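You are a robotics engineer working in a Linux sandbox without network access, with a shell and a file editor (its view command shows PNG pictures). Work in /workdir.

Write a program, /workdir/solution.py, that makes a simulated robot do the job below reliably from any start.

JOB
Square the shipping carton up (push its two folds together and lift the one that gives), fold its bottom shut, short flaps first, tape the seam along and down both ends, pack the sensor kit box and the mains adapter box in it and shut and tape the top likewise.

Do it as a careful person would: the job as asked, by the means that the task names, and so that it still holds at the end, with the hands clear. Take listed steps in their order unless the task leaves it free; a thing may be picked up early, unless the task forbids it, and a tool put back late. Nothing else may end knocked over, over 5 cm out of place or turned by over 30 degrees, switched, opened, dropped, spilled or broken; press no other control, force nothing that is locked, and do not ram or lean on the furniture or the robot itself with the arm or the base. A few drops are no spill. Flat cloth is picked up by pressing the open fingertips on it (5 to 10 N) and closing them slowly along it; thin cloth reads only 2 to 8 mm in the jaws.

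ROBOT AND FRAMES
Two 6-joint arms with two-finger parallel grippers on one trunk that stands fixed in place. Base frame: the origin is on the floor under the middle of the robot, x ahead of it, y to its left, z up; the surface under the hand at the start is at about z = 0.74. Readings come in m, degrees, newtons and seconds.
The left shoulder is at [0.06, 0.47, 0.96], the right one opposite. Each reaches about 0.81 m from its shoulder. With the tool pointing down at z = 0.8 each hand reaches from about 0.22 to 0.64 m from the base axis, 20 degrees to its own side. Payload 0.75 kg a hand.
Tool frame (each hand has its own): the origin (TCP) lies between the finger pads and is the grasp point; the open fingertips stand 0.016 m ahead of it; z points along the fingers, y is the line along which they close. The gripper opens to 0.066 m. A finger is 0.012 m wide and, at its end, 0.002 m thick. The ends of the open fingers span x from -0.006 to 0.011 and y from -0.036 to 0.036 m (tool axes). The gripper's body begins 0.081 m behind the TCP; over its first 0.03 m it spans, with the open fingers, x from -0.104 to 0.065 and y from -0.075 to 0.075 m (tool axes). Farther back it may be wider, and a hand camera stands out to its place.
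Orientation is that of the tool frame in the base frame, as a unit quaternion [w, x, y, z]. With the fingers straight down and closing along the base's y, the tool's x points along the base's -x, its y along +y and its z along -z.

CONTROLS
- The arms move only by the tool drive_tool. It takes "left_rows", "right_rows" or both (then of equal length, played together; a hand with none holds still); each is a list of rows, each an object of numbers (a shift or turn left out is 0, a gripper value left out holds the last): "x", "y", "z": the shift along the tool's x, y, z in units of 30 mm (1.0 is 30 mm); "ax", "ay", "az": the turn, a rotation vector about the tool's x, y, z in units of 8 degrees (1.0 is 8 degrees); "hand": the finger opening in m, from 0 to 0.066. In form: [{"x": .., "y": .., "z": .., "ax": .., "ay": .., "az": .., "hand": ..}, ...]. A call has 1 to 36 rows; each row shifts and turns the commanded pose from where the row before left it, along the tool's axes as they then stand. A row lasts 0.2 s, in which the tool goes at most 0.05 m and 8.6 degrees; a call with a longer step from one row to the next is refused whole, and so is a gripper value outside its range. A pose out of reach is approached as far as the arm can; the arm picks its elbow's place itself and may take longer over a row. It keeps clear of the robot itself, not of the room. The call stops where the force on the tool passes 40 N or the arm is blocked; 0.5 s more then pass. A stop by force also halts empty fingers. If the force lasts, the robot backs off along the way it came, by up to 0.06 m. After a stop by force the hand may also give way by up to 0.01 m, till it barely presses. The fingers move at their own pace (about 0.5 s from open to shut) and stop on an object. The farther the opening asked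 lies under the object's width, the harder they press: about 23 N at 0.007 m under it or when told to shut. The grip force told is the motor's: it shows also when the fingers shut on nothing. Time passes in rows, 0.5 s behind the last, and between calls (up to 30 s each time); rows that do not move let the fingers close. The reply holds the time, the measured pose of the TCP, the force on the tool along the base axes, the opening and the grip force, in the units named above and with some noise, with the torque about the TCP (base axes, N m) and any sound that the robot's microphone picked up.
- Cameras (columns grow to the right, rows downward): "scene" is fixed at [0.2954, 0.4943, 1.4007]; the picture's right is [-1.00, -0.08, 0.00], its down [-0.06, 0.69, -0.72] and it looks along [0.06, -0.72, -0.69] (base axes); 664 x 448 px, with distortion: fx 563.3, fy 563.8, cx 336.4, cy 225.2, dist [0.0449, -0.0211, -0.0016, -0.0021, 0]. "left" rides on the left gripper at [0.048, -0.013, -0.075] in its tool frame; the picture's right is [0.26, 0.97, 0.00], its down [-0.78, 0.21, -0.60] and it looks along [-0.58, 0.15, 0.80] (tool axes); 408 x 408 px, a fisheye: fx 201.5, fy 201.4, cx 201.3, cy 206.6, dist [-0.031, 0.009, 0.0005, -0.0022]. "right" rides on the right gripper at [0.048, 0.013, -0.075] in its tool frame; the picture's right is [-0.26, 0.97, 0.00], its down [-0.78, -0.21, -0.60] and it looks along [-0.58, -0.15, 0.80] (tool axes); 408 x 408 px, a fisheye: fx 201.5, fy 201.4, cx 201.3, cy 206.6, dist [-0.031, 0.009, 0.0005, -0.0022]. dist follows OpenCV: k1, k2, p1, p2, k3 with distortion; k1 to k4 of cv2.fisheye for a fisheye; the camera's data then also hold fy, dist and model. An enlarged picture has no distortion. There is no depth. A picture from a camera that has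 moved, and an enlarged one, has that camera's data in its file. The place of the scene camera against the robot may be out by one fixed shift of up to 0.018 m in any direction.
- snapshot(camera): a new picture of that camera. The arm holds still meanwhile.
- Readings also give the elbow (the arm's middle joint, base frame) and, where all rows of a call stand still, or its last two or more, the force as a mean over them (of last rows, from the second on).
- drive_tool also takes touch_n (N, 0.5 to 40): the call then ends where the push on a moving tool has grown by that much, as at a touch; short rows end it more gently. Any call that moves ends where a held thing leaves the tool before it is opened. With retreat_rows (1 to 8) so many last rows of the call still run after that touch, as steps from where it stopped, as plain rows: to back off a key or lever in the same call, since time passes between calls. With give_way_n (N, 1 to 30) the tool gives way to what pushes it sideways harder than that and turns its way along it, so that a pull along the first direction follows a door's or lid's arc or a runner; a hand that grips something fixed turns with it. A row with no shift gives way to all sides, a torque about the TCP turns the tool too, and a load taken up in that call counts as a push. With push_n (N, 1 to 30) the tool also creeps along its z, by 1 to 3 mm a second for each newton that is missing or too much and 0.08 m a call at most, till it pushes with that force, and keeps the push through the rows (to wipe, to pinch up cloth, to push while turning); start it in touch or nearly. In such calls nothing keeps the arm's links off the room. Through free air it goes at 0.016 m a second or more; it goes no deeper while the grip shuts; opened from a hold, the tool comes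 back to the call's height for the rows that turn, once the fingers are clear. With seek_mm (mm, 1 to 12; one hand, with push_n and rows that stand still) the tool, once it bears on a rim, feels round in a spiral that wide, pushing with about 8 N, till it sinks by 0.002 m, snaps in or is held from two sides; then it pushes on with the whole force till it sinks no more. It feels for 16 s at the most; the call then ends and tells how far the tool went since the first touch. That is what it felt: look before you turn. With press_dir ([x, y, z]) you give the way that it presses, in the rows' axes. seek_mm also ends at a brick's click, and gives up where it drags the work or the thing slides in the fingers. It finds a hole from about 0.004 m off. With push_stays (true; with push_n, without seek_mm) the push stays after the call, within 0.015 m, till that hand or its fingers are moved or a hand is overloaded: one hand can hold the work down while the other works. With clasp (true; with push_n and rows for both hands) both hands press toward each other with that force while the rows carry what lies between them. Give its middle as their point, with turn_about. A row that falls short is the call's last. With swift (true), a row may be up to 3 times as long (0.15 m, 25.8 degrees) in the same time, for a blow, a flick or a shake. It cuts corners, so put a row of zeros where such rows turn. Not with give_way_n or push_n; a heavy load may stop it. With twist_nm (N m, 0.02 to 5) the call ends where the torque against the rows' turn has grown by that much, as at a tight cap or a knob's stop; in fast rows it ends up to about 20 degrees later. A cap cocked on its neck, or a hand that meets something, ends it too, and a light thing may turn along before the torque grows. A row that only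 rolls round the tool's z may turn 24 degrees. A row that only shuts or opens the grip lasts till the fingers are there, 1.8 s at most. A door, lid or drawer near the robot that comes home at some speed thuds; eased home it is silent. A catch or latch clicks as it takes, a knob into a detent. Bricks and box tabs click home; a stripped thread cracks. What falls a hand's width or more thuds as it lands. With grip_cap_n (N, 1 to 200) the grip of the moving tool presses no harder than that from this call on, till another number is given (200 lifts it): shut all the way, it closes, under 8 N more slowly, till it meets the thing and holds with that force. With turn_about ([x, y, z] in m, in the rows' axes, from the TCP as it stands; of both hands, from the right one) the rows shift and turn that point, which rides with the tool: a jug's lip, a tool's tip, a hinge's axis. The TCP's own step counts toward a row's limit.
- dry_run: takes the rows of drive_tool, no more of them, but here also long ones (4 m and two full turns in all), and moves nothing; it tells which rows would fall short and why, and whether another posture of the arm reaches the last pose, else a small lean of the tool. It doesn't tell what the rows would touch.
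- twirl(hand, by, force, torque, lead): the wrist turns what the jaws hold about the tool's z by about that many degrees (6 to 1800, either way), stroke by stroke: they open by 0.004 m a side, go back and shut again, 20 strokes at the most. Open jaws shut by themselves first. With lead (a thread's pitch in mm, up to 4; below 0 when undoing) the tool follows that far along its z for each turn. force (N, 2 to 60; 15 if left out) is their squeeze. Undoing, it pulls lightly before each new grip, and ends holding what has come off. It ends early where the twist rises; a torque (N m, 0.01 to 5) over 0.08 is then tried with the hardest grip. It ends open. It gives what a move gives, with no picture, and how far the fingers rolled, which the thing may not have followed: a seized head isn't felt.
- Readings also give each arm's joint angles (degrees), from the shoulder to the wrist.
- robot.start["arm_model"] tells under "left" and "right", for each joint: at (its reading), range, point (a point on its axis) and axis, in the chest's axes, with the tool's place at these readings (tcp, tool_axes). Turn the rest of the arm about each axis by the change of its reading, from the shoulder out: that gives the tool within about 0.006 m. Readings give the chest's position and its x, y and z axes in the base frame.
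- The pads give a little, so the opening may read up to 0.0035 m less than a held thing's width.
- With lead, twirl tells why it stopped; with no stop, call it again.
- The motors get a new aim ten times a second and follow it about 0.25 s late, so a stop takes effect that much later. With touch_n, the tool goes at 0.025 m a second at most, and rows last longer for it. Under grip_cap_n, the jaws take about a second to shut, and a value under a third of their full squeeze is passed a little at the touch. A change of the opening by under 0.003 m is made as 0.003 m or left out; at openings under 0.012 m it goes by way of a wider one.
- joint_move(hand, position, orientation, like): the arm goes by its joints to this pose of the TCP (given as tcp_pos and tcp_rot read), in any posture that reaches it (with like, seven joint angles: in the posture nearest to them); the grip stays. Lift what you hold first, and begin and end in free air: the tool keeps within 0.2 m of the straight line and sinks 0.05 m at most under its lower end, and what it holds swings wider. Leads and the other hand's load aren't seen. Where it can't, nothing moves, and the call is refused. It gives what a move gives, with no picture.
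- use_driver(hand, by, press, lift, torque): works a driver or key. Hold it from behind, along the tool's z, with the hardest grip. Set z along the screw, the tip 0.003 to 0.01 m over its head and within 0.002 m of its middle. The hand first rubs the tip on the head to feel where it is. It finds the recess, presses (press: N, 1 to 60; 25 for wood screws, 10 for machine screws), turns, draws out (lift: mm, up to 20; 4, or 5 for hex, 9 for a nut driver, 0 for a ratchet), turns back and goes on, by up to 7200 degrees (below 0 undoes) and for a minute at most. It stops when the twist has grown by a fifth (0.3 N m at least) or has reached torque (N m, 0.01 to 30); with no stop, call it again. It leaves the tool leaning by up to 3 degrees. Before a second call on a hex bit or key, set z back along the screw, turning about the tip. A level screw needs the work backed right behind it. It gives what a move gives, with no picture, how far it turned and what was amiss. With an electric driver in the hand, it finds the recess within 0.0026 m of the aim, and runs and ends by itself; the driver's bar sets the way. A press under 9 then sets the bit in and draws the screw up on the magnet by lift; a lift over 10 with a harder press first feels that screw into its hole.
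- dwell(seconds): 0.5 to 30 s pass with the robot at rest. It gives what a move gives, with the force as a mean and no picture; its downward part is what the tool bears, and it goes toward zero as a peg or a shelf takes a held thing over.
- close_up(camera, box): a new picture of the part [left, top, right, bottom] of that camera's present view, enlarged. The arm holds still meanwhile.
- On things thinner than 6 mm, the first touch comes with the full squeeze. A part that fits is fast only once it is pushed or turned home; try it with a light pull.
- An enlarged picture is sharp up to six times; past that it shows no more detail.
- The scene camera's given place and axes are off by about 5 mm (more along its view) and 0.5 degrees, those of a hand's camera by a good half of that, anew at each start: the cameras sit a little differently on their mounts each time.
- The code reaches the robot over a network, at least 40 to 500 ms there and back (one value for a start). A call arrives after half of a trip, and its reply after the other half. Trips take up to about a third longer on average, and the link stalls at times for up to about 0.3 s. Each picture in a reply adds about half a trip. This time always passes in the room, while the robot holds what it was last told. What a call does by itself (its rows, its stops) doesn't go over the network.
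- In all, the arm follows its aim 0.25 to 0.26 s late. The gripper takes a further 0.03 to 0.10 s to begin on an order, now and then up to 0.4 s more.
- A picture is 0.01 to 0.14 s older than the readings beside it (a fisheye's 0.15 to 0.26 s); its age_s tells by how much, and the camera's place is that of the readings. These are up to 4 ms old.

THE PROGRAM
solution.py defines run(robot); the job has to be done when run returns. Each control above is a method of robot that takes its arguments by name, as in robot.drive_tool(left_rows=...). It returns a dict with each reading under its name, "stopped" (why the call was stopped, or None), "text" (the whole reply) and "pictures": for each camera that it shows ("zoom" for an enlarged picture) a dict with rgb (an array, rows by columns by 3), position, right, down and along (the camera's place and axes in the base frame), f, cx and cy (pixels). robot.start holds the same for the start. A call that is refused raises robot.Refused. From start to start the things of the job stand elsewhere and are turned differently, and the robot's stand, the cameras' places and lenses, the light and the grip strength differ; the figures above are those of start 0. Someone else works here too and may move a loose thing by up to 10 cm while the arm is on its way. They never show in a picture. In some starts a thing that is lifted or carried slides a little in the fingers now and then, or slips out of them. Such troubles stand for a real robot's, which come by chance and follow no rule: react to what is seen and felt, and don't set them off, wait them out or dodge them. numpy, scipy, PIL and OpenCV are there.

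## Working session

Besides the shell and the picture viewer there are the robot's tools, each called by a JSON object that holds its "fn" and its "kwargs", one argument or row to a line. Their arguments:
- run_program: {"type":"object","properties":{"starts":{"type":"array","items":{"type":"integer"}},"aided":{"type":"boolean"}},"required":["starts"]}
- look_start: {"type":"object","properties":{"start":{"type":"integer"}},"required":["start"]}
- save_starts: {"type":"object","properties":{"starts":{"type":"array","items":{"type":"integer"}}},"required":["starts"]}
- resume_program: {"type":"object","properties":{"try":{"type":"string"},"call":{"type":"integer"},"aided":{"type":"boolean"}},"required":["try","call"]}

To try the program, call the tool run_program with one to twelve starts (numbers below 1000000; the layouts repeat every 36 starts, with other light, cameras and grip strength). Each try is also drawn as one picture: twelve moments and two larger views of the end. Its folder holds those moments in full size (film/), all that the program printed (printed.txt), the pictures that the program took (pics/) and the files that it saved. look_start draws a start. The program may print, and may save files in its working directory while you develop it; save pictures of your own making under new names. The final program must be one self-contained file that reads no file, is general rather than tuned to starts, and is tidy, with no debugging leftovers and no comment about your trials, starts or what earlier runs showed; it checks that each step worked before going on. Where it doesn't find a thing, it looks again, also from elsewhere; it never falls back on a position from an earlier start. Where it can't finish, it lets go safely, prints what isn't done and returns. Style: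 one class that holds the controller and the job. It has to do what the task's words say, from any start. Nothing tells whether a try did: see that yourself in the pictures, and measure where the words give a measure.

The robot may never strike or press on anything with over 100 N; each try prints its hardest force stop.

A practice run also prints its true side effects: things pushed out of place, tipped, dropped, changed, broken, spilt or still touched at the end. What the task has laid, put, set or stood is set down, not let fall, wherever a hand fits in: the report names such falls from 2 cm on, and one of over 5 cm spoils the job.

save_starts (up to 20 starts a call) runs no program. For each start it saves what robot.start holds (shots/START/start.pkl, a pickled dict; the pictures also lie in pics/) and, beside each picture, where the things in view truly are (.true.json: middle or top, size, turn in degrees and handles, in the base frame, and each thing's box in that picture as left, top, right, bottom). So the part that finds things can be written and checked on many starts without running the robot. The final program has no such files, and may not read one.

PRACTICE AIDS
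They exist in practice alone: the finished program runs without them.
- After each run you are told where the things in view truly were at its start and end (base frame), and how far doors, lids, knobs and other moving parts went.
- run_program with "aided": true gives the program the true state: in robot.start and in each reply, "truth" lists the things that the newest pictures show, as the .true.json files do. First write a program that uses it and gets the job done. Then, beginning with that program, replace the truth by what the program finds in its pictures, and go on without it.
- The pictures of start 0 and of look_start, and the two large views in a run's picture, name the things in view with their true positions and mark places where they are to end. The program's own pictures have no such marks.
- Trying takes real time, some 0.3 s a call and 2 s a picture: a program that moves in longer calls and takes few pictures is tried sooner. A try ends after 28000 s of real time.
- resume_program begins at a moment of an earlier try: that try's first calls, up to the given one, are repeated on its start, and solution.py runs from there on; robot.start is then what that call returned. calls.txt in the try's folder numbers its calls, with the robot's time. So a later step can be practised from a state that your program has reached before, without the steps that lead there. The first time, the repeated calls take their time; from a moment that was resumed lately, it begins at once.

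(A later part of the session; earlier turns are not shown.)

```bash
cd /workdir && cat src/f_tape.py
```

```text
class Tape(Job):
    # ---- the tape gun

    def gun_choice(self, centre, yaw):
        G = turn(2, yaw)
        options = [("right", [(centre + G @ GRASP + Z * up, turn(2, skew) @ G @ GUN_TOOL) for up in (0.06, 0, 0.06)],
                    0.9 ** abs(skew)) for skew in (0, 3, -3, 6, -6, 9, -9)]
        return self.choose(options, [GUN, "handle", "table", "load"], 0.06, bends=(1,))

    def hold_gun(self, offset, axes):
        self.gun_in_hand = self.gun_seen = offset, axes
        self.hold("right", GUN, offset, axes, GUN_BALLS)
        self.working_point["right"] = offset + axes @ ROLLER

    def see_gun_in_hand(self):
        """Measure where the gun's origin and its axes lie in the tool's frame; tells whether it showed well."""
        view = dict(self.look("right"), slopes=np.zeros((6, 12)))
        (p, R), (offset, axes) = self.pose("right"), self.gun_seen
        scatter = block_diag(np.diag([0.007, 0.001, 0.006, 1.5, 6, 2]) ** 2, self.doubt)

        def held(v):
            spin = axes @ rotation(np.radians(v[3:6]))
            return offset + axes @ (v[:3] + GRASP) - spin @ GRASP, spin

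        best = 0.6
        for droop in (0, 8, -8, 16):
            values, _, quality = self.fit([view], lambda v: gun_shape(p + R @ held(v)[0], R @ held(v)[1]),
                                          vec(0, 0, 0, 0, droop, 0), scatter, (45, 22, 10, 4))
            if 'DRAW' in globals() and (quality > best or not droop): self._hand = values[:6] * (1000, 1000, 1000, 1, 1, 1), quality
            if quality > best:
                best, self.gun_seen = quality, held(values)
            if best > 0.7:
                break
        return best > 0.6

    def close_on_handle(self, way):
        self.go(0.015, right=blend(way[0], way[1], 0.6))
        self.settle("right")
        self.go(0.01, right=way[1])
        self.settle("right")
        self.grip(right=0)
        if abs(self.opening("right") - 0.0215) > 0.004:
            self.release("right", 0.06)
            raise Trouble("the grip on the tape gun missed")
        del self.solids[GUN], self.solids["handle"]

    def take_gun(self):
        self.come_to(GUN, lambda: self.gun_choice(*self.things[GUN]), 0.06)
        hand, way = self.gun_choice(*self.things[GUN])[:2]
        self.gun_home = self.gun_home or self.things[GUN]
        require(hand and self.lie == "face up", "the tape gun can't be gripped as it lies")
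        self.close_on_handle(way)
        self.hold_gun(-GUN_TOOL.T @ GRASP, GUN_TOOL.T)
        self.go(0.015, right=way[2])

    def return_gun(self):
        """Lay the gun back. Its head droops in the fingers, and is turned level again as it meets the table."""
        centre, yaw = self.gun_home
        way = self.approach(self.gun_choice(centre, yaw))["right"]
        self.note("gun over")
        self.go(0.008, right=way[1], push={"right": -2 * Z})
        self.release("right", 0.06)
        self.note_place(GUN, (*centre[:2], yaw))
        self.gun_home = None
        self.go(0.015, right=way[2], push={"right": np.zeros(3)})

    def lay_gun_flat(self):
        """Tip a gun that stands on its edge onto its side with a fingertip, face up if there is room."""
        centre, yaw = self.things[GUN]
        G = turn(2, yaw) @ LIES[self.lie][0]
        top = vec(*(centre + G @ ROLL)[:2], TABLE + 0.095)
        options = [("right", [tips_at(top + side * G[:, 2] * off + Z * up, aim(bearing(top - self.shoulder["right"]), pitch))
                              for off, up in ((0.055, 0.05), (0.055, 0), (-0.035, 0), (-0.035, 0.06))], merit)
                   for (side, merit), pitch in product(((1, 1), (-1, 0.3)), (80, 60, 45))]
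        way = self.approach(self.choose(options, [GUN, "handle"], 0), grip=0)["right"]
        self.go(0.008, right=way[1:])

    def hang_gun(self):
        """Lift the gun by the end of its handle, so that it swings down between the fingers."""
        for _ in range(2):
            centre, yaw = self.things[GUN]
            G = turn(2, yaw) @ LIES[self.lie][0]
            end, options = centre + G @ TAIL, []
            for back, pitch, inward in product((0, 180), (90, 72, 55), (0, 0.08, 0.16)):
                R, upright = aim(yaw + back, pitch), aim(yaw + back, 90)
                top = end + unit((self.shoulder["right"] + 0.3 * X - end) * (1, 1, 0)) * inward + Z * 0.29
                options.append(("right", [(end - 0.07 * R[:, 2], R), (end, R), (end + 0.2 * Z, R), (top, upright)], pitch / 90 - inward))
            way = self.approach(self.choose(options, [GUN, "handle", "table"], 0.06), grip=0.06)["right"]
            if self.recheck(GUN, [self.look("right")]) < 0.006:
                break
        self.close_on_handle(way)
        side = np.sign(G[:, 1] @ way[1][1][:, 1])
        axes = np.column_stack([Z, side * Y, -side * X])
        self.hold_gun(-axes @ TAIL, axes)
        self.go(0.012, right=way[2:])

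    def lay_hanging_gun(self):
        """Set the hanging gun's nose on the table near its place, and lower its handle so that it lies face up."""
        (centre, yaw), options = self.gun_home, []
        for nearer, turned in product((0.02, 0.06, 0.1), (0, 12, -12)):
            G = turn(2, yaw + turned)
            nose = centre + G @ (NOSE - nearer * X)
            R = G @ turn(1, 90) @ self.gun_in_hand[1].T
            way = [(nose + G @ turn(1, angle) @ (TAIL - NOSE) + Z * up, R)
                   for angle, up in ((85, 0.025), (85, 0), (70, 0), (52, 0), (34, 0), (16, 0), (0, 0), (0, 0.08))]
            options.append(("right", way, 1 - nearer - abs(turned) / 200))
        way = self.approach(self.choose(options, ["load", "table"], 0.06))["right"]
        self.note("gun hangs")
        self.go(0.01, right=way[1:-1], push={"right": -2 * Z})
        self.release("right", 0.06)
        self.go(0.015, right=way[-1], push={"right": np.zeros(3)})

    def put_gun_back(self):
        """Lay the gun back in its place, from the hand or from wherever it has fallen."""
        for _ in range(8):
            if not self.gun_home:
                return
            if "right" in self.held:
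                hanging = self.gun_in_hand[1][2, 0] > 0.99
                self.lay_hanging_gun() if hanging else self.return_gun()
                continue
            self.find(GUN, self.overview("right"))
            self.note("gun found")
            if not self.lie.startswith("face"):
                self.lay_gun_flat()
            elif self.lie == "face up" and self.gun_choice(*self.things[GUN])[3] > 3:
                self.take_gun()
            else:
                self.hang_gun()
        require(not self.gun_home, "the tape gun isn't back in its place")

    # ---- taping

    def roller_at(self, along, up, lean):
        """The right hand's pose with the roller's axle at a place over the seam and the handle leaning ahead."""
        t, w = self.carton[1].T[:2]
        offset, axes = self.gun_in_hand
        tool = rotation(w * np.radians(lean)) @ np.column_stack([-Z, -t, w]) @ axes.T
        return self.spot(along, self.steer, up) - tool @ (offset + axes @ ROLLER), tool

    def holding_choice(self):
        """A way for the left hand to press both long flaps down, then to move aside and hold the carton by its rim."""
        yaw = self.place[2] + 180
        ways = [[tips_at(self.spot(along, across, HIGH_HINGE + SKIN + up), aim(yaw + swing, pitch))
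                 for along, across, up, swing, pitch in ((0.01, 0, 0.08, 0, first), (0.01, 0, 0.04, 0, first), (0.01, 0, 0, 0, first),
                                                         (0.01, 0, 0.03, 0, first), (0.07, -0.03, 0.048, 0, first),
                                                         (0.055, -0.052, 0.033, -48, 45), (0.055, -0.052, 0, -48, 45),
                                                         (0.055, -0.06, 0.05, -48, 45))] for first in (50, 57, 44)]
        return self.on_carton("left", ways, 0.06, [1, 0.9, 0.8])

    def taping_choice(self):
        way = [self.roller_at(*stage[:3]) for stage in TAPE_START + TAPE_ON + TAPE_OFF + TAPE_END + TAPE_CLEAR]
        return self.choose([("right", way, 1)], ["carton", *FLAPS], 0.02, bends=(1,))

    def taping_place(self):
        """The place and turn of the carton at which both arms can best tape it."""
        start, best = self.place.copy(), (0, None)
        sagged = GUN_TOOL.T @ turn(1, 10)
        self.gun_in_hand = -sagged @ GRASP, sagged
        for yaw, y, x in product((127, 122, 132), (-0.155, -0.135, -0.175), self.station() + vec(0, 0.025, -0.025)):
            self.place_carton(self.stance, x, y, yaw)
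            score = min(self.taping_choice()[3], self.holding_choice()[3], 8)
            if score > best[0]:
                score = min(score, least(self.carry_choices(start, self.place, 0.01)))
                if 'DRAW' in globals(): print('   station', self.place, round(score, 1))
                best = max(best, (score, (x, y, yaw)), key=lambda option: option[0])
            if best[0] >= 8:
                break
        self.place_carton(self.stance, *start)
        if best[1] is None:
            raise Trouble("no room to tape the carton")
        return best[1]

    def roll(self, stages):
        """Take the roller through its stages. While the tape hangs on the carton, only a lost gun ends this."""
        t, bend = self.carton[1][:, 0], np.sign(self.target["right"][4])
        for along, up, lean, ahead, upward in stages:
            for change in (0, -2, 2, -4, 4, -7, 7):
                try:
                    self.go(0.006, right=self.roller_at(along, up, lean + change), push={"right": ahead * t + upward * Z})
                    break
                except Trouble:
                    require(not self.has_lost("right"), "the tape gun has slipped out")
                    if self.inverse("right", self.roller_at(along, up, lean + change), bend) is not None:
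                        break
            self.note(f"roll {along} {up} {lean} {change}")

    def follow_seam(self, stages):
        """Roll through stages, and steer the roller back to the seam after each; tells how far it ends beside it."""
        for stage in stages:
            self.roll([stage])
            self.see_gun_in_hand()
            (offset, axes), (p, R) = self.gun_seen, self.pose("right")
            along, aside, _ = (p + R @ (offset + axes @ ROLLER) - self.carton[0]) @ self.carton[1]
            self.steer = np.clip(self.steer - 0.6 * aside, -0.02, 0.02)
            self.note(f"steer {aside * 1000:.0f} {self.steer * 1000:.0f}")
            if along < stage[0] - 0.045:
                self.shift(0.012, right=0.14 * Z)
                raise Trouble("the roller is stuck")
        return abs(aside)

    def lay_strip(self):
        """Lay one strip up the right end, along the seam and down the left end; tells whether it is in one piece."""
        for _ in range(3):
            self.approach(self.taping_choice(), exactly=False)
            if self.see_gun_in_hand():
                break
            self.shift(right=0.05 * Z)
        else:
            raise Trouble("can't make out the tape gun in the hand")
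        self.note("steer 0 0")
        self.hold_gun(*self.gun_seen)
        self.confirm_carton("left")
        hold = self.approach(self.holding_choice(), grip=0.06)["left"]
        self.go(0.01, left=hold[1])
        self.go(0.008, left=hold[2], push={"left": -10 * Z})
        self.place_carton(self.stance, *self.place, near=90, far=90)
        self.note("held")
        self.roll(TAPE_START[:1])
        self.settle("right")
        self.follow_seam(TAPE_START[1:])
        self.heard = ""
        self.follow_seam(TAPE_ON)
        self.go(0.015, left=hold[3], push={"left": np.zeros(3)})
        self.go(0.015, {"left": 0}, left=hold[4:6])
        self.go(0.008, left=hold[6], push={"left": -11 * Z})
        self.mark('mid')
        self.follow_seam(TAPE_OFF)
        whole = "snap" not in self.heard
        for _ in range(3):
            if self.follow_seam(TAPE_END) < 0.009:
                break
        self.mark('laid')
        return whole

    def cut(self):
        """Lean the gun back onto its blade and draw it away; the roll is heard if the tape still hangs on."""
        for more in (0, 3, 6):
            self.roll([(along, up, lean - more, *push) for along, up, lean, *push in TAPE_CUT])
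            self.heard = ""
            self.roll(TAPE_CLEAR[:1])
            if "rip" not in self.heard.rpartition("snap")[2]:
                break
        self.roll(TAPE_CLEAR[1:])
        self.shift(0.015, left=Z * 0.05)

    def shows_tape(self, views):
        """Whether the tape's colour lies on both long flaps all along the seam, and down both ends."""
        seam = [(along, HIGH_HINGE + SKIN, across) for along in np.linspace(-0.09, 0.09, 5) for across in (-0.008, 0.008)]
        ends = [(side * (LONG + SKIN), up, 0) for side in (-1, 1) for up in (0.035, 0.02)]
        points = np.array([[self.spot(along, across, up) for across in (on, -0.05, 0.05)] for along, up, on in seam + ends])
        amber = [tints(view, points)[..., 2] @ (1, -0.5, -0.5) * in_sight(view, points[:, 0]) for view in views]
        if 'DRAW' in globals(): print('   tape', np.max(amber, 0).round(2))
        return np.max(amber, 0).min() > 0.12

    def tape(self):
        if not self.strip_laid:
            self.steer = 0.0
            self.carry(self.taping_place())
            self.mark('carried')
            self.take_gun()
            whole = self.lay_strip()
            self.cut()
            self.strip_laid = whole
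        self.put_gun_back()
        views = self.see_carton()
        whole, self.strip_laid = self.strip_laid, False
        require(whole, "the tape was cut short")
        require(min(self.flaps["near"], self.flaps["far"]) > 68 and self.shows_tape(views), "the tape doesn't lie right")

    # ---- the job

    def recover(self):
        """After a mishap, get both hands free and empty, and see how things stand."""
        lost = [(h, thing["name"]) for h, thing in self.held.items() if self.has_lost(h)]
        for hand, name in lost:
            self.release(hand)
        self.back_off()
        for hand in [h for h, thing in self.held.items() if thing["name"] in BOXES]:
            self.put_on_deck(hand)
        self.put_gun_back()
        if self.stance in ("inverted", "upright"):
            self.see_carton()
        for name in self.things.keys() & BOXES.keys() - self.solids.keys() - self.packed:
            self.find(name)

    def succeeds(self, what, step):
        for attempt in range(ATTEMPTS):
            try:
                if attempt:
                    self.recover()
                step()
                return True
            except (Trouble, self.robot.Refused) as trouble:
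                print(f"Could not {what}: {trouble}.")
                self.note("trouble")
        with suppress(Trouble):
            self.recover()
        return False

    def steps(self):
        return [("look over the table", self.survey),
                (f"set the {ADAPTER} aside", partial(self.park, ADAPTER)),
                (f"set the {KIT} aside", partial(self.park, KIT)),
                ("square the carton up", self.square_up),
                ("stand it on its top", self.stand_up),
                ("fold its bottom shut", self.shut_bottom),
                ("tape its bottom", self.tape),
                ("turn it over", self.turn_over),
                (f"pack the {ADAPTER}", partial(self.pack, ADAPTER)),
                (f"pack the {KIT}", partial(self.pack, KIT)),
                ("fold its top shut", self.shut_top),
                ("tape its top", self.tape)]

    def work(self):
        steps = self.steps()
        while steps and self.succeeds(*steps[0]):
            self.mark(steps[0][0])
            del steps[0]
        for hand in HANDS:
            with suppress(Trouble):
                self.stand_by(hand)
        print("Not done: " + "; ".join(what for what, _ in steps) + "." if steps else "The carton is packed and taped.")
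```

```bash
cd /workdir && cat dev/harness.py dev/aid.py dev/all.py tmp/off.sh tmp/t1.py tmp/ed.py; cat dev/offline.py
```

```text
# dev-only helpers, exec'd after the src files
import pickle,glob,os,sys,time
np.set_printoptions(precision=4,suppress=True,linewidth=220)
OUT=[]
def DRAW(views,counts,D,M):
  k=0; OUT.clear()
  for view,n in zip(views,counts):
    im=cv2.resize(np.clip(view['colour'][:,:,::-1]-12,0,255).astype('u1'),None,fx=2,fy=2,interpolation=cv2.INTER_CUBIC)
    if n:
      for (a,b,_),nn,dd,mm in zip(*view['drawn'],D[k:k+n],M[k:k+n]):
        a,b=(a*0.75+b*0.25+nn*dd+0.25)*2,(b*0.75+a*0.25+nn*dd+0.25)*2
        cv2.line(im,tuple((a*16).astype(int)),tuple((b*16).astype(int)),(0,255,0) if mm>0.3 else (255,0,255),1,cv2.LINE_AA,4)
    OUT.append(im); k+=n
TN={GUN:'red tape gun'}
def packtruth(T):
    b=T['shipping carton back wall']['centre']; l=T['shipping carton left wall']['centre']
    y=bearing(vec(*b)-l); c=vec(*b)-heading(y)*0.075
    return vec(c[0],c[1],y)
class DevMixin:
    _n=0
    def dev_init(s,src=None):
        s._truth={}; s._marks={}; s._views=[]; s._note(s.robot.start); s._t0=time.time()
        if src:
            now=s.robot.start; best=(9e9,)
            for f in glob.glob(f'/workdir/runs/{src}*/marks.pkl'):
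                try: M=pickle.load(open(f,'rb'))
                except Exception: continue
                for t,m in M.items():
                    if abs(t-now['time_s'])<15:
                        d=pickle.loads(m['d']); e=sum(np.abs(d['target'][h]-d['offset'][h]-s.reading(h)[0]).sum() for h in HANDS)+2*abs(t-now['time_s'])
                        if e<best[0]: best=e,f,t,M
            e,f,t,M=best
            print('restored',f.split('/')[3],M[t]['_name'],t,now['time_s'],round(e,1)); s.__dict__.update(pickle.loads(M[t]['d'])); s._marks={k:v for k,v in M.items() if k<=t}
            pickle.dump(s._marks,open('marks.pkl','wb'))
    def _note(s,r):
        for t in r.get('truth',[]) or []: s._truth[t['name']]=dict(t,_n=s._n)
    def call(s,name,**k):
        s._n+=1
        r=super().call(name,**k); s._note(r)
        ex=[l for l in r['text'].split('\n') if l and not l.startswith(('time_s','left_','right_','chest','left joints allow','right joints allow','stops so far')) and name not in ('close_up','snapshot','dry_run','joint_move')]
        if ex and not (all(l.startswith('heard: rip') and 'snap' not in l for l in ex)): print(f'  !![{s._n}]',' / '.join(ex)[:200])
        return r
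    def look(s,hand):
        v=super().look(hand); v['n']=s._n
        s._views.append(dict(v,colour=np.clip(v['colour']-12+0.5,0,255).astype('u1'),truth=dict(s._truth),stance=getattr(s,'stance',None)))
        return v
    def save(s): pickle.dump(s._views,open('views.pkl','wb'))
    def mark(s,name):
        d={k:v for k,v in s.__dict__.items() if k not in('robot','state','_marks','_views','_t0','verbose') and not callable(v)}; d['_w']={h:s.opening(h) for h in HANDS}
        s._marks[s.state['time_s']]={'_name':name,'d':pickle.dumps(d)}
        pickle.dump(s._marks,open('marks.pkl','wb')); s.save(); print(f'== MARK {name} call {s._n} t={s.state["time_s"]} real={time.time()-s._t0:.0f}')
    def show(s,tag='',hs=HANDS):
        for h in ([hs] if isinstance(hs,str) else hs):
            p,R=s.pose(h); pc,Rc=s.goal(h)
            print(f"[{s._n}] {tag} {h[0]} tip={s.tips(h).round(3)} dp={((p-pc)*1000).round()} F={np.round(s.state[h+'_force'])} w={s.opening(h)} q={s.joints(h).round()}")
    def T(s,k): return s._truth['shipping carton '+k] if 'shipping carton '+k in s._truth else s._truth[k]
    def tbox(s):
        W={k:s._truth.get(f'shipping carton {k} wall') for k in('left','right','back')}
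        if not (W['left'] and W['right']): return np.zeros(3),0
        a,b=vec(*W['left']['centre']),vec(*W['right']['centre'])
        return (a+b)/2,bearing(a-b)
    def fl(s,tag='',snap=True):
        if 'truth' not in s.state and not s._truth: return
        if snap: s.call('snapshot',camera='scene')
        g=lambda k:s._truth.get('shipping carton '+k,{}).get('now',-99)
        c,y=s.tbox()
        part='top' if getattr(s,'stance','')=='upright' else 'bottom'
        print(f"[{s._n}] {tag} wall {g('left wall'):.0f}",*[f"{k[0]}{g(f'{k} {part} flap'):.0f}" for k in('left','right','front','back')],f"c={c.round(3)} yaw={y:.0f} tilt={s._truth.get('shipping carton',{}).get('tilt')}",end='')
    def true_place(s,name):
        if name==PACK: return packtruth(s._truth)
        t=s._truth[TN.get(name,name)]; return vec(*(t['handles'][0] if name==GUN else t['centre'])[:2],t['yaw'])
    def err(s,name):
        try:
            c,y=s.things[name]; t=s.true_place(name); return f"{name[:6]} err {((c[:2]-t[:2])*1000).round()} {wrap(y-t[2],180 if name in BOXES else 360):.1f}"
        except KeyError: return name+' ?'
    def zoom(s,P,half=70,cam='scene'):
        sys.path.insert(0,'/workdir/dev'); import lib
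        if cam!='scene' or not hasattr(s,'_scene'):
            c=s.call('snapshot',camera=cam)['pictures'][cam]
            if cam=='scene': s._scene=c
        else: c=s._scene
        H,W=c['rgb'].shape[:2]; u=lib.project(c,np.array(P))[0]; hx=half*W/H
        u=np.clip(u,[hx,half],[W-1-hx,H-1-half])
        return s.call('close_up',camera=cam,box=[int(b) for b in (u[0]-hx,u[1]-half,u[0]+hx,u[1]+half)])['pictures']['zoom']
class Aid:
    verbose=()
    use_truth=True
    def note(s,tag):
        if tag.startswith('pick '): print('  ',s.err(tag[5:])); return
        if tag=='trouble': print('   at call',s._n,s.state['time_s'],[l.split(', in ')[1].split()[0] for l in traceback.format_exc().split('\n') if ', in ' in l][1:]); return
        if tag=='pack': print('  ',s.err(PACK),s.things[PACK][0][:2],round(s.things[PACK][1])); return
        if not any(tag.startswith(v) for v in s.verbose): return
        if tag.startswith('gun'): s.call('snapshot',camera='scene'); g=s.T('red tape gun'); print(tag,g['centre'],g['handles'],g['yaw'],g['tilt'],s.state['right_force']); return
        if tag.startswith('roll'): return s.true_roller(tag)
        if tag.startswith('steer'): print('        ',tag,' '.join(f'{x:.0f}' for x in s._hand[0]),round(s._hand[1],2)); return
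        s.fl(tag); print('      ',*[f"{h[0]} dp={((s.pose(h)[0]-s.goal(h)[0])*1000).round()} F={np.round(s.state[h+'_force'])} w={s.opening(h)}" for h in HANDS])
        if tag.startswith('lower'): b=s._truth[tag[6:]]; print('    box',((vec(*b['centre'])-s.carton[0])@s.carton[1]*1000).round(),b['tilt'])
    def true_carton(s,stance=None,T=None,near=None):
        T=T or s._truth; stance=stance or s.stance; near=s.place[2] if near is None else near
        g=lambda k,f='centre':np.array(T['shipping carton '+k][f])
        t=g('left wall')-g('right wall'); c=(g('left wall')+g('right wall'))/2; yaw=bearing(t)
        swap=abs(wrap(yaw-near))>90; yaw=near+wrap(yaw-near,180)
        part='top' if stance=='upright' else 'bottom'
        a={k:float(T.get(f'shipping carton {k} {part} flap',{}).get('now',np.nan)) for k in('left','right','front','back')}
        front=(g('back wall')-c)@heading(yaw+90)<0 if stance!='lying' else True
        b=g('back wall')-c; sh=np.degrees(np.arcsin(np.clip(b@heading(yaw)/WIDE,-1,1)))*(-1 if front else 1)
        return vec(c[0],c[1],yaw,sh,a['right' if swap else 'left'],a['left' if swap else 'right'],a['front' if front else 'back'],a['back' if front else 'front'])
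    def seen(s,values,quality,guess):
        q=np.round(quality if len(quality)<4 else [len(quality),max(quality)],2)
        try: t=s.true_carton()
        except KeyError: print(f'[{s._n}] {s.stance[:3]}',values.round(3)[:2],values[2:].round().astype(int),q); return
        k=vec(1000,1000,1,1,1,1,1,1); I=lambda v:' '.join(f'{x:.0f}' for x in v)
        print(f'[{s._n}] {s.stance[:3]} true {I(t*k)} | guess {I(((guess-t)*k)[:3])} | fit {I((values-t)*k)}',q)
        s._views[-1]['carton']=(s.stance,guess,t)
    def true_gun(s):
        from scipy.optimize import least_squares
        s.call('snapshot',camera='scene'); g=s.T('red tape gun'); H=vec(*g['handles'][0]); p,R=s.pose('right'); G0=R@s.gun_in_hand[1]
        def res(v):
            G=rotation(v)@G0
            return np.r_[(G@(0.0933,0.0172,0)-(vec(*g['centre'])-H))/0.0005,(np.degrees(np.arccos(G[2,2]))-g['tilt'])/0.4,wrap(bearing(G[:,0])-g['yaw'])*np.hypot(*G[:2,0])/0.4,v/0.1]
        return H,rotation(least_squares(res,np.zeros(3)).x)@G0,G0
    def true_roller(s,tag=''):
        H,G,G0=s.true_gun(); p,R=s.pose('right')
        r=H+G@ROLLER; nom=p+R@s.working_point['right']; c,y=s.tbox(); C=turn(2,s.place[2]+wrap(y-s.place[2],180))
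        I=lambda v:' '.join(f'{x:.0f}' for x in v)
        print(f'[{s._n}]',tag[5:],'| true',I((r-c)@C*1000),'axle t,z',I(np.degrees(G[:,2]@C)[[0,2]]),'| read',I((nom-s.carton[0])@s.carton[1]*1000),'axle',I(np.degrees(G0[:,2]@s.carton[1])[[0,2]]),'| piv',I(np.degrees(rotvec(G0.T@G))),'F',I(vec(*s.state['right_force'])@C),'car',I((c-s.carton[0])@C*1000),round(wrap(y-s.place[2],180)),s.heard[getattr(s,'_h',0):]); s._h=len(s.heard)
import builtins
def print(*a,**k):
    with open('log.txt','a') as f: builtins.print(*a,file=f,**k)
for f in ('src/a_geom','src/b_see','src/c_arm','src/d_sight','src/e_job','src/f_tape','dev/harness','dev/aid'): exec(compile(open(f'/workdir/{f}.py').read(),f'/workdir/{f}.py','exec'))
import traceback
NAMES='survey parkA parkK popped stood shut1 taped1 flipped A K shut2 taped2'.split()
class D(Aid,DevMixin,Tape):
    def do(d,first=None,upto=None):
        "first = first step to run"
        S=list(zip(NAMES,d.steps()))
        try:
            for n,(what,f) in S[NAMES.index(first) if first else 0:NAMES.index(upto)+1 if upto else None]:
                if not d.succeeds(what,f): print('GAVE UP',n); break
                d.mark(n)
            else:
                if not upto: d.stand_by(*HANDS); print('ALL DONE')
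        except Exception: print(''.join(traceback.format_exc().splitlines(True)[-9:]))
        d.save()
#!/bin/bash
# off.sh RUN FIRST UPTO
rm -f /tmp/off/log.txt; cd /workdir; timeout 500 python -W ignore dev/offline.py $1 $2 ${3:-taped2} 2>&1 | tr '\n' ' '; echo; grep -v -E "true|^   (confirm|recheck)" /tmp/off/log.txt | cut -c1-150 | tail -${4:-25}
import pickle,glob
exec(open('/workdir/dev/all.py').read())
class F: start=pickle.load(open('/workdir/shots/0/start.pkl','rb'))
def load(run,name):
    d=D(F); M=pickle.load(open(sorted(glob.glob(f'/workdir/runs/{run}*/marks.pkl'),key=len)[0],'rb')); t=[k for k in M if M[k]['_name']==name][-1]; d.__dict__.update(pickle.loads(M[t]['d'])); return d
print=builtins.print
def why(d,options,ignore,width,bends=(1,-1),top=4):
    out=[]
    for k,(h,way,m) in enumerate(options):
        for bend in bends:
            p=d.follow(h,between(way),bend)
            if p is not None:
                g={n:round(1000*d.clearance(h,p,['mate',*[i for i in ignore if i in('table','load')]]+[x for x in d.solids if x!=n],width).min()) for n in ['-']+list(d.solids) if n not in ignore}
                out.append((min(g.values()),h,k,bend,round(d.spare(h,p),1),{n:v for n,v in g.items() if v<6 and (n=='-' or v<g['-'])}))
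    print('  reachable',len(out),'of',len(options))
    for o in sorted(out,key=lambda o:-o[0])[:top]: print('   ',o)
def spy(d):
    old=d.choose
    def choose(options,ignore=(),width=None,bends=(1,-1)):
        r=old(options,ignore,width,bends)
        if r[0] is None: why(d,options,ignore,width,bends)
        return r
    d.choose=choose
def solids(d):
    for k,s in d.solids.items(): print('   ',k,(s[0]-s[1])[:2].round(3),(s[0]+s[1])[:2].round(3))
def sub(path, pairs):
    s=open(path).read()
    for a,b in pairs:
        assert s.count(a)==1,(path,a,s.count(a))
        s=s.replace(a,b)
    open(path,'w').write(s)
def swap(path,start,end,new):
    s=open(path).read(); a=s.index(start); b=s.index(end,a) if end else len(s)
    open(path,'w').write(s[:a]+new+s[b:])
A,B,C,S,J,T=['src/'+n+'.py' for n in ('a_geom','b_see','c_arm','d_sight','e_job','f_tape')]
# dry check of solution.py with a perfectly tracking stand-in: offline.py RUN MARK  |  offline.py start N
import sys,glob,pickle,os,numpy as np
from scipy.spatial.transform import Rotation
os.makedirs('/tmp/off',exist_ok=True); os.chdir('/tmp/off')
G={'__name__':'sol'}; exec(open('/workdir/solution.py').read(),G)
Arms=G.get('Arms') or G['Packer']; HANDS=G['HANDS']
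S0=pickle.load(open('/workdir/shots/0/start.pkl','rb'))
class Fake:
    Refused=RuntimeError
    def __init__(s):
        s.start=S0; s.a=Arms.__new__(Arms); s.a.offset={h:np.zeros(6) for h in HANDS}; s.a.shoulder={h:np.array([0.06,0.47*G['SIDE'][h],0.96]) for h in HANDS}
        if sys.argv[1]=='start':
            sys.path.insert(0,'/workdir/dev'); import layouts
            st=pickle.load(open(f'/workdir/shots/{sys.argv[2]}/start.pkl','rb')); s.t=0; s.truth=list(layouts.things(int(sys.argv[2])).values())
            s.q={h:np.array(st[h+'_joint angles'])[[0,1,3,4,5,6]] for h in HANDS}; s.cmd={h:s.a.forward(h,s.q[h]) for h in HANDS}; s.w={h:0.066 for h in HANDS}
        else:
            M=pickle.load(open(glob.glob(f'/workdir/runs/{sys.argv[1]}*/marks.pkl')[0],'rb')); s.t=[k for k in M if M[k]['_name']==sys.argv[2]][-1]
            d=pickle.loads(M[s.t]['d']); s.q={h:d['target'][h]-d['offset'][h] for h in HANDS}; s.cmd=dict(d['command']); s.truth=list(d['_truth'].values()); s.w=d.get('_w',{h:0.0 for h in HANDS})
        s.start=s.reply()
    def reply(s):
        r={'time_s':s.t,'stopped':None,'text':'','truth':s.truth,'pictures':{**S0['pictures'],'zoom':S0['pictures']['scene']}}
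        for h in HANDS:
            p,R=s.cmd[h]; x,y,z,w=Rotation.from_matrix(R).as_quat()
            r.update({h+'_tcp_pos':list(p),h+'_tcp_rot':[w,x,y,z],h+'_force':[0,0,0],h+'_wrist_torque':[0,0,0],h+'_grip_width':s.w[h],h+'_gripper_force':0,h+'_joint angles':list(np.insert(s.q[h],2,0))})
        return r
    def drive_tool(s,**k):
        for h in HANDS:
            for row in k.get(h+'_rows',[]):
                p,R=s.cmd[h]; g=lambda *n:np.array([row.get(i,0) for i in n])
                assert np.linalg.norm(g('x','y','z'))*0.03<=0.05 and np.linalg.norm(g('ax','ay','az'))*8<=8.6
                s.cmd[h]=p+R@g('x','y','z')*0.03,R@Rotation.from_rotvec(np.radians(g('ax','ay','az')*8)).as_matrix(); s.w[h]=row.get('hand',s.w[h])
                o=[q for b in(1,-1) if (q:=s.a.inverse(h,s.cmd[h],b)) is not None]
                if o: s.q[h]=min(o,key=lambda q:np.abs(q-s.q[h]).sum())
        s.t+=0.5+0.2*max(len(k.get(h+'_rows',[])) for h in HANDS); return s.reply()
    def __getattr__(s,n): return lambda **k:s.reply()
G['OFFLINE']=True
if 'D' in G and len(sys.argv)>3:
    D=G['D']; F=Fake(); d=D(F); d.dev_init(sys.argv[1])
    d.recheck=lambda n,v:0; d.find=lambda n,v=():None; d.see_gun_in_hand=lambda:True; d.shows_tape=lambda v:True; d.fit_carton=lambda v,s,g,sp,sh=3:(np.array(g,float),1); d.mark=lambda n:print('mark',n,round(F.t))
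    d.yielding=lambda h,q,f:0; d.look=lambda h:None; d.seen=lambda *a:None; d.note=lambda t:None; d.save=lambda:None
    def grip(**k):
        for h,w in k.items():
            near=min((n for n in d.things if n!=G['PACK']),key=lambda n:np.linalg.norm(d.things[n][0]-d.tips(h)))
            F.w[h]=w if w>0.04 else 0.0215 if near==G['GUN'] else G['BOXES'][near][1]
        d.state=F.reply()
    d.grip=grip; d.do(sys.argv[2],sys.argv[3]); sys.exit()
G['run'](Fake())
```

```bash
cd /workdir && grep -n "def crease_choice" -A110 old/src_103/e_job.py | head -150
```

```text
348:    def crease_choice(self, hand):
349-        """A way to fold a short flap right down with one finger and pinch it against its wall, so that it stays."""
350-        t, w = self.carton[1].T[:2]
351-        out = t * SIDE[hand]
352-        stages = [(self.flaps[hand], 0.035, 22)] + [(a, 0.002, lean) for a, lean in zip(SHORT_FOLD, (22, 20, 16, 12, 8, 8))]
353-        ways = []
354-        for pitch in (72, 64):
355-            way = []
356-            for angle, off, lean in stages:
357-                R = rotation(np.cross(Z, out) * np.radians(lean)) @ aim(bearing(-w), pitch)
358-                finger = R[:, 1] * np.sign(R[:, 1] @ out) * 0.034
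359-                way.append(tips_at(self.on_flap(hand, angle, 0.045, off)[0] - w * 0.035 + finger, R))
360-            pinch = tips_at(self.spot(SIDE[hand] * (LONG - 0.002), -0.035, LOW_HINGE - 0.024), R)
361-            ways.append(way + [pinch, (pinch[0] + Z * 0.07 + out * 0.015, R), (pinch[0] + Z * 0.13 + out * 0.06, R)])
362-        return self.from_above(hand, ways, 0.066, [1, 0.8])
363-
364-    def flap_choice(self, hand, name, stages):
365-        """A way for closed fingertips, coming from their own side, through (angle, distance off) stages at a flap."""
366-        t, w = self.carton[1].T[:2]
367-        if name in HANDS:
368-            points = [self.on_flap(name, angle, 0.042, off)[0] - 0.035 * w for angle, off in stages]
369-            attitudes = product((0, 12, -12), (42, 34), (90, -90))
370-        else:
371-            points = [self.on_flap(name, angle, 0.052, off)[0] for angle, off in stages]
372-            attitudes = product(np.sign(stages[0][1]) * vec(12, 0, -15), (62, 55) if hand == "left" else (55, 46), (0,))
373-        ways = [[tips_at(p, aim(bearing(-SIDE[hand] * t) + swing, pitch, roll)) for p in points]
374-                for swing, pitch, roll in attitudes]
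375-        return self.from_above(hand, ways, 0, [0.95 ** k for k in range(len(ways))])
376-
377-    def near_flap_choice(self, stages, radius=0.052):
378-        """A way for both open fingertips of the left hand on the near flap, which keeps the carton from turning."""
379-        t, w = self.carton[1].T[:2]
380-        points = [self.on_flap("near", angle, radius, off)[0] + 0.014 * t for angle, off in stages]
381-        ways = [[tips_at(p, aim(bearing(-w), pitch)) for p in points] for pitch in (30, 38)]
382-        return self.from_above("left", ways, 0.066, [1, 0.8])
383-
384-    def fold(self, ways, names, angles, force):
385-        """Go on through the hands' ways, each hand pushing its flap through its row of angles against its spring."""
386-        push = {h: [force * min(k / 2, 1) * self.on_flap(names[h], min(angle, 90), 0)[1] for k, angle in enumerate(row)]
387-                for h, row in angles.items()}
388-        self.go(0.01, push={h: push[h][0] for h in ways}, **{h: ways[h][1] for h in ways})
389-        self.note("fold 0")
390-        self.go(0.009, push={h: push[h][1:] for h in ways}, **{h: ways[h][2:len(angles[h]) + 1] for h in ways})
391-        self.note("fold end")
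392-
393-    def fold_short_flaps(self, *creasing):
394-        """Fold both short flaps in. The named hands crease theirs; another stays on its flap and holds the carton down."""
395-        angles = {h: SHORT_FOLD if h in creasing else (0, 25, 50, 75, 95, 116) for h in HANDS}
396-        ways = {}
397-        for h in HANDS:
398-            stages = [(self.flaps[h], 0.035)] + [(a, 0.001) for a in angles[h]]
399-            choice = self.crease_choice(h) if h in creasing else self.flap_choice(h, h, stages)
400-            ways.update(self.descend(choice, grip=0.066 * (h in creasing)))
401-        self.fold(ways, {h: h for h in HANDS}, angles, 4)
402-        self.go(0.01, push={h: -7 * Z * (h not in creasing) for h in HANDS},
403-                **{h: ways[h][-3 if h in creasing else -1] for h in HANDS})
404-        self.note("short down")
405-        self.grip(**dict.fromkeys(creasing, 0.004))
406-        self.note("pinched")
407-        self.grip(**dict.fromkeys(creasing, 0.066))
408-        self.go(0.02, **{h: ways[h][-2:] for h in creasing})
409-        self.place_carton(self.stance, *self.place, left=98, right=98)
410-
411-    def fold_long_flap(self, hand):
412-        """Fold the near flap with the left hand or the far one with the right, and stay on it; gives the way off."""
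413-        name = "near" if hand == "left" else "far"
414-        angles = np.linspace(np.clip(self.flaps[name] - 15, -12, 30), 90, 6)
415-        stages = [(angles[0], 0.04)] + [(a, 0.005) for a in angles] + [(65, 0.005), (40, 0.015), (25, 0.05)]
416-        choice = self.near_flap_choice(stages) if hand == "left" else self.flap_choice(hand, name, stages)
417-        ways = self.descend(choice, grip=0.066 * (hand == "left"))
418-        self.fold(ways, {hand: name}, {hand: angles}, 2.7)
419-        self.go(push={hand: -8 * Z}, **{hand: [self.goal(hand)] * 2})
420-        self.place_carton(self.stance, *self.place, **{name: 90})
421-        self.note("long down")
422-        return {hand: ways[hand][-3:]}
423-
424-    def let_up(self, ways, *others):
425-        """Leave the long flaps. They spring back halfway, where they still keep the short ones in."""
426-        self.go(0.012, push={h: np.zeros(3) for h in ways}, **ways)
427-        place, names = self.place, ["near" if h == "left" else "far" for h in ways]
428-        self.place_carton(self.stance, *place, **dict.fromkeys(names, 50))
429-        self.see_carton(*others)
430-        if np.linalg.norm(self.place[:2] - place[:2]) > 0.03:
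431-            self.place_carton(self.stance, *self.place, **dict.fromkeys(names, 15))
432-            self.last_seen = [self.carton_state(**{name: 0}) for name in names]
433-            raise Trouble("the carton slid away under a flap")
434-
435-    def folded(self, *names):
436-        return all(self.flaps[name] > (68 if name in HANDS else 28) for name in names)
437-
438-    def shut_bottom(self):
439-        """The empty carton slides easily, so one hand always backs it against the other."""
440-        if not self.folded(*HANDS):
441-            self.carry(self.middle(), 0.025)
442-            self.fold_short_flaps(*HANDS)
443-            self.see_carton()
444-            self.mark('short')
445-        require(self.folded(*HANDS), "a short flap stands out")
446-        self.carry(self.middle(), 0.025)
447-        clear, backing = self.descend(self.near_flap_choice([(0, 0.04), (0, 0)], -0.015), grip=0.066)["left"]
448-        self.go(0.008, left=backing)
449-        off = self.fold_long_flap("right")
450-        self.go(0.015, left=clear)
451-        self.let_up({**off, **self.fold_long_flap("left")})
452-        require(self.folded("near", "far"), "a long flap doesn't stay in")
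453-
454-    def shut_top(self):
455-        """Over the boxes the right flap can't be creased, so it is held until the near flap keeps it in."""
456-        if not self.folded("near"):
457-            self.carry(self.middle(), 0.025)
458-            jammed = self.carton_state(left=95, right=55, near=0)
```

```bash
cd /workdir && sed -n 454,480p old/src_103/e_job.py; for d in runs/103_*; do echo "=== $d"; grep -E "MARK|Could not|GAVE|ALL DONE" $d/log.txt | awk '{ if ($2=="MARK") printf "%s ", $3; else print "\n   " $0 }' | cut -c1-200; echo; done; ls runs | tail -30
```

```text
    def shut_top(self):
        """Over the boxes the right flap can't be creased, so it is held until the near flap keeps it in."""
        if not self.folded("near"):
            self.carry(self.middle(), 0.025)
            jammed = self.carton_state(left=95, right=55, near=0)
            self.fold_short_flaps("left")
            off = self.fold_long_flap("left")
            self.shift(0.012, right=0.04 * Z - 0.06 * self.carton[1][:, 0])
            self.let_up(off, jammed)
            self.mark('near')
        require(self.folded("near", *HANDS), "the first three flaps don't stay in")
        if not self.folded("far"):
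            self.carry(self.middle(), 0.05)
            self.let_up({**self.fold_long_flap("left"), **self.fold_long_flap("right")})
        require(self.folded("far"), "the far flap doesn't stay in")

    def splay_long_flaps(self):
        """Bend the long flaps outwards, so that a hand fits into the carton."""
        names, angles = {"left": "near", "right": "far"}, (0, -25, -50, -72)
        stages = [(0, -0.03)] + [(a, -0.007) for a in angles] + [(-25, -0.03)]
        t = self.carton[1][:, 0]
        ways = self.descend(*(self.flap_choice(h, names[h], stages) for h in HANDS), grip=0)
        self.fold(ways, names, {h: angles for h in HANDS}, -2.5)
        self.go(0.012, push={h: np.zeros(3) for h in HANDS}, **{h: ways[h][-1] for h in HANDS})
        self.shift(0.02, **{h: Z * 0.06 + SIDE[h] * 0.02 * t for h in HANDS})
        self.place_carton(self.stance, *self.place, near=-32, far=-32)
        self.see_carton()
=== runs/103_start0
survey parkA parkK lined popped stood short shut1 carried 
   Could not tape its bottom: the roller is stuck.
carried 
   Could not tape its bottom: the roller is stuck.
carried mid laid 
   Could not tape its bottom: the tape doesn't lie right.
carried 
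   Could not tape its bottom: stopped in row 3 (left hand): the held thing left the tool; the commanded pose is now the measured one.
carried mid laid 
   Could not tape its bottom: the tape doesn't lie right.

   GAVE UP taped1

=== runs/103_start12
survey parkA 
   Could not set the sensor kit box aside: no hand can reach.

   Could not set the sensor kit box aside: no hand can reach.

   Could not set the sensor kit box aside: no hand can reach.

   Could not set the sensor kit box aside: no hand can reach.

   Could not set the sensor kit box aside: no hand can reach.

   GAVE UP parkK

=== runs/103_start14
survey parkA parkK lined popped stood short 
   Could not fold its bottom shut: stopped in row 2 (left hand): the force on the tool passed its limit at 40 N.
shut1 carried mid laid 
   Could not tape its bottom: the tape doesn't lie right.
carried mid laid 
   Could not tape its bottom: the tape doesn't lie right.
carried mid laid 
   Could not tape its bottom: the tape doesn't lie right.
carried mid laid 
   Could not tape its bottom: the tape doesn't lie right.
carried mid laid 
   Could not tape its bottom: the tape doesn't lie right.

   GAVE UP taped1

=== runs/103_start17
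survey parkA parkK 
   Could not square the carton up: no hand can reach.

   Could not square the carton up: no hand can reach.

   Could not square the carton up: no hand can reach.

   Could not square the carton up: no hand can reach.

   Could not square the carton up: no hand can reach.

   GAVE UP popped

=== runs/103_start2
survey parkA 
   Could not set the sensor kit box aside: no hand can reach.

   Could not set the sensor kit box aside: no hand can reach.

   Could not set the sensor kit box aside: no hand can reach.

   Could not set the sensor kit box aside: no hand can reach.

   Could not set the sensor kit box aside: no hand can reach.

   GAVE UP parkK

=== runs/103_start24
survey parkA parkK lined 
   Could not square the carton up: no hand can reach.
lined 
   Could not square the carton up: no hand can reach.
lined 
   Could not square the carton up: no hand can reach.
lined 
   Could not square the carton up: no hand can reach.
lined 
   Could not square the carton up: no hand can reach.

   GAVE UP popped

=== runs/103_start3
survey parkA parkK 
   Could not square the carton up: stopped in row 3 (right hand): the force on the tool passed its limit at 40 N.
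lined popped stood short 
   Could not fold its bottom shut: can't find the carton.

   Could not fold its bottom shut: can't find the carton.

   Could not fold its bottom shut: can't find the carton.

   Could not fold its bottom shut: can't find the carton.

   Could not fold its bottom shut: can't find the carton.

   GAVE UP shut1

=== runs/103_start30
survey parkA parkK lined popped stood short 
   Could not fold its bottom shut: stopped in row 2 (left hand): the force on the tool passed its limit at 41 N.

   Could not fold its bottom shut: the carton slid away under a flap.

   Could not fold its bottom shut: the carton slid away under a flap.

   Could not fold its bottom shut: the carton slid away under a flap.

   Could not fold its bottom shut: the carton slid away under a flap.

   GAVE UP shut1

=== runs/103_start5
survey parkA parkK lined popped stood short 
   Could not fold its bottom shut: stopped in row 2 (left hand): the force on the tool passed its limit at 42 N.

   Could not fold its bottom shut: the carton slid away under a flap.

   Could not fold its bottom shut: the carton slid away under a flap.

   Could not fold its bottom shut: the carton slid away under a flap.
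shut1 carried mid laid 
   Could not tape its bottom: the tape doesn't lie right.
carried mid laid taped1 flipped A K 
   Could not fold its top shut: stopped in row 13 (left hand): the force on the tool passed its limit at 57 N.

   Could not fold its top shut: stopped in row 13 (left hand): the force on the tool passed its limit at 43 N.

   Could not fold its top shut: stopped in row 13 (left hand): the force on the tool passed its limit at 45 N.

   Could not fold its top shut: stopped in row 13 (left hand): the force on the tool passed its limit at 54 N.

   Could not fold its top shut: stopped in row 13 (left hand): the force on the tool passed its limit at 55 N.

   GAVE UP shut2

=== runs/103_start7
survey parkA parkK lined popped stood short shut1 carried mid laid 
   Could not tape its bottom: the tape doesn't lie right.

   Could not tape its bottom: no hand can reach.

   Could not tape its bottom: no hand can reach.

   Could not tape its bottom: no hand can reach.

   Could not tape its bottom: no hand can reach.

   GAVE UP taped1

097_start1
098_start1
099_start1
100_start30
101_start1
102_start1
103_start0
103_start12
103_start14
103_start17
103_start2
103_start24
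103_start3
103_start30
103_start5
103_start7
104_start14
105_start7
106_start10
106_start11
106_start13
106_start15
106_start16
106_start18
106_start19
106_start24
106_start27
106_start28
106_start4
106_start8
```

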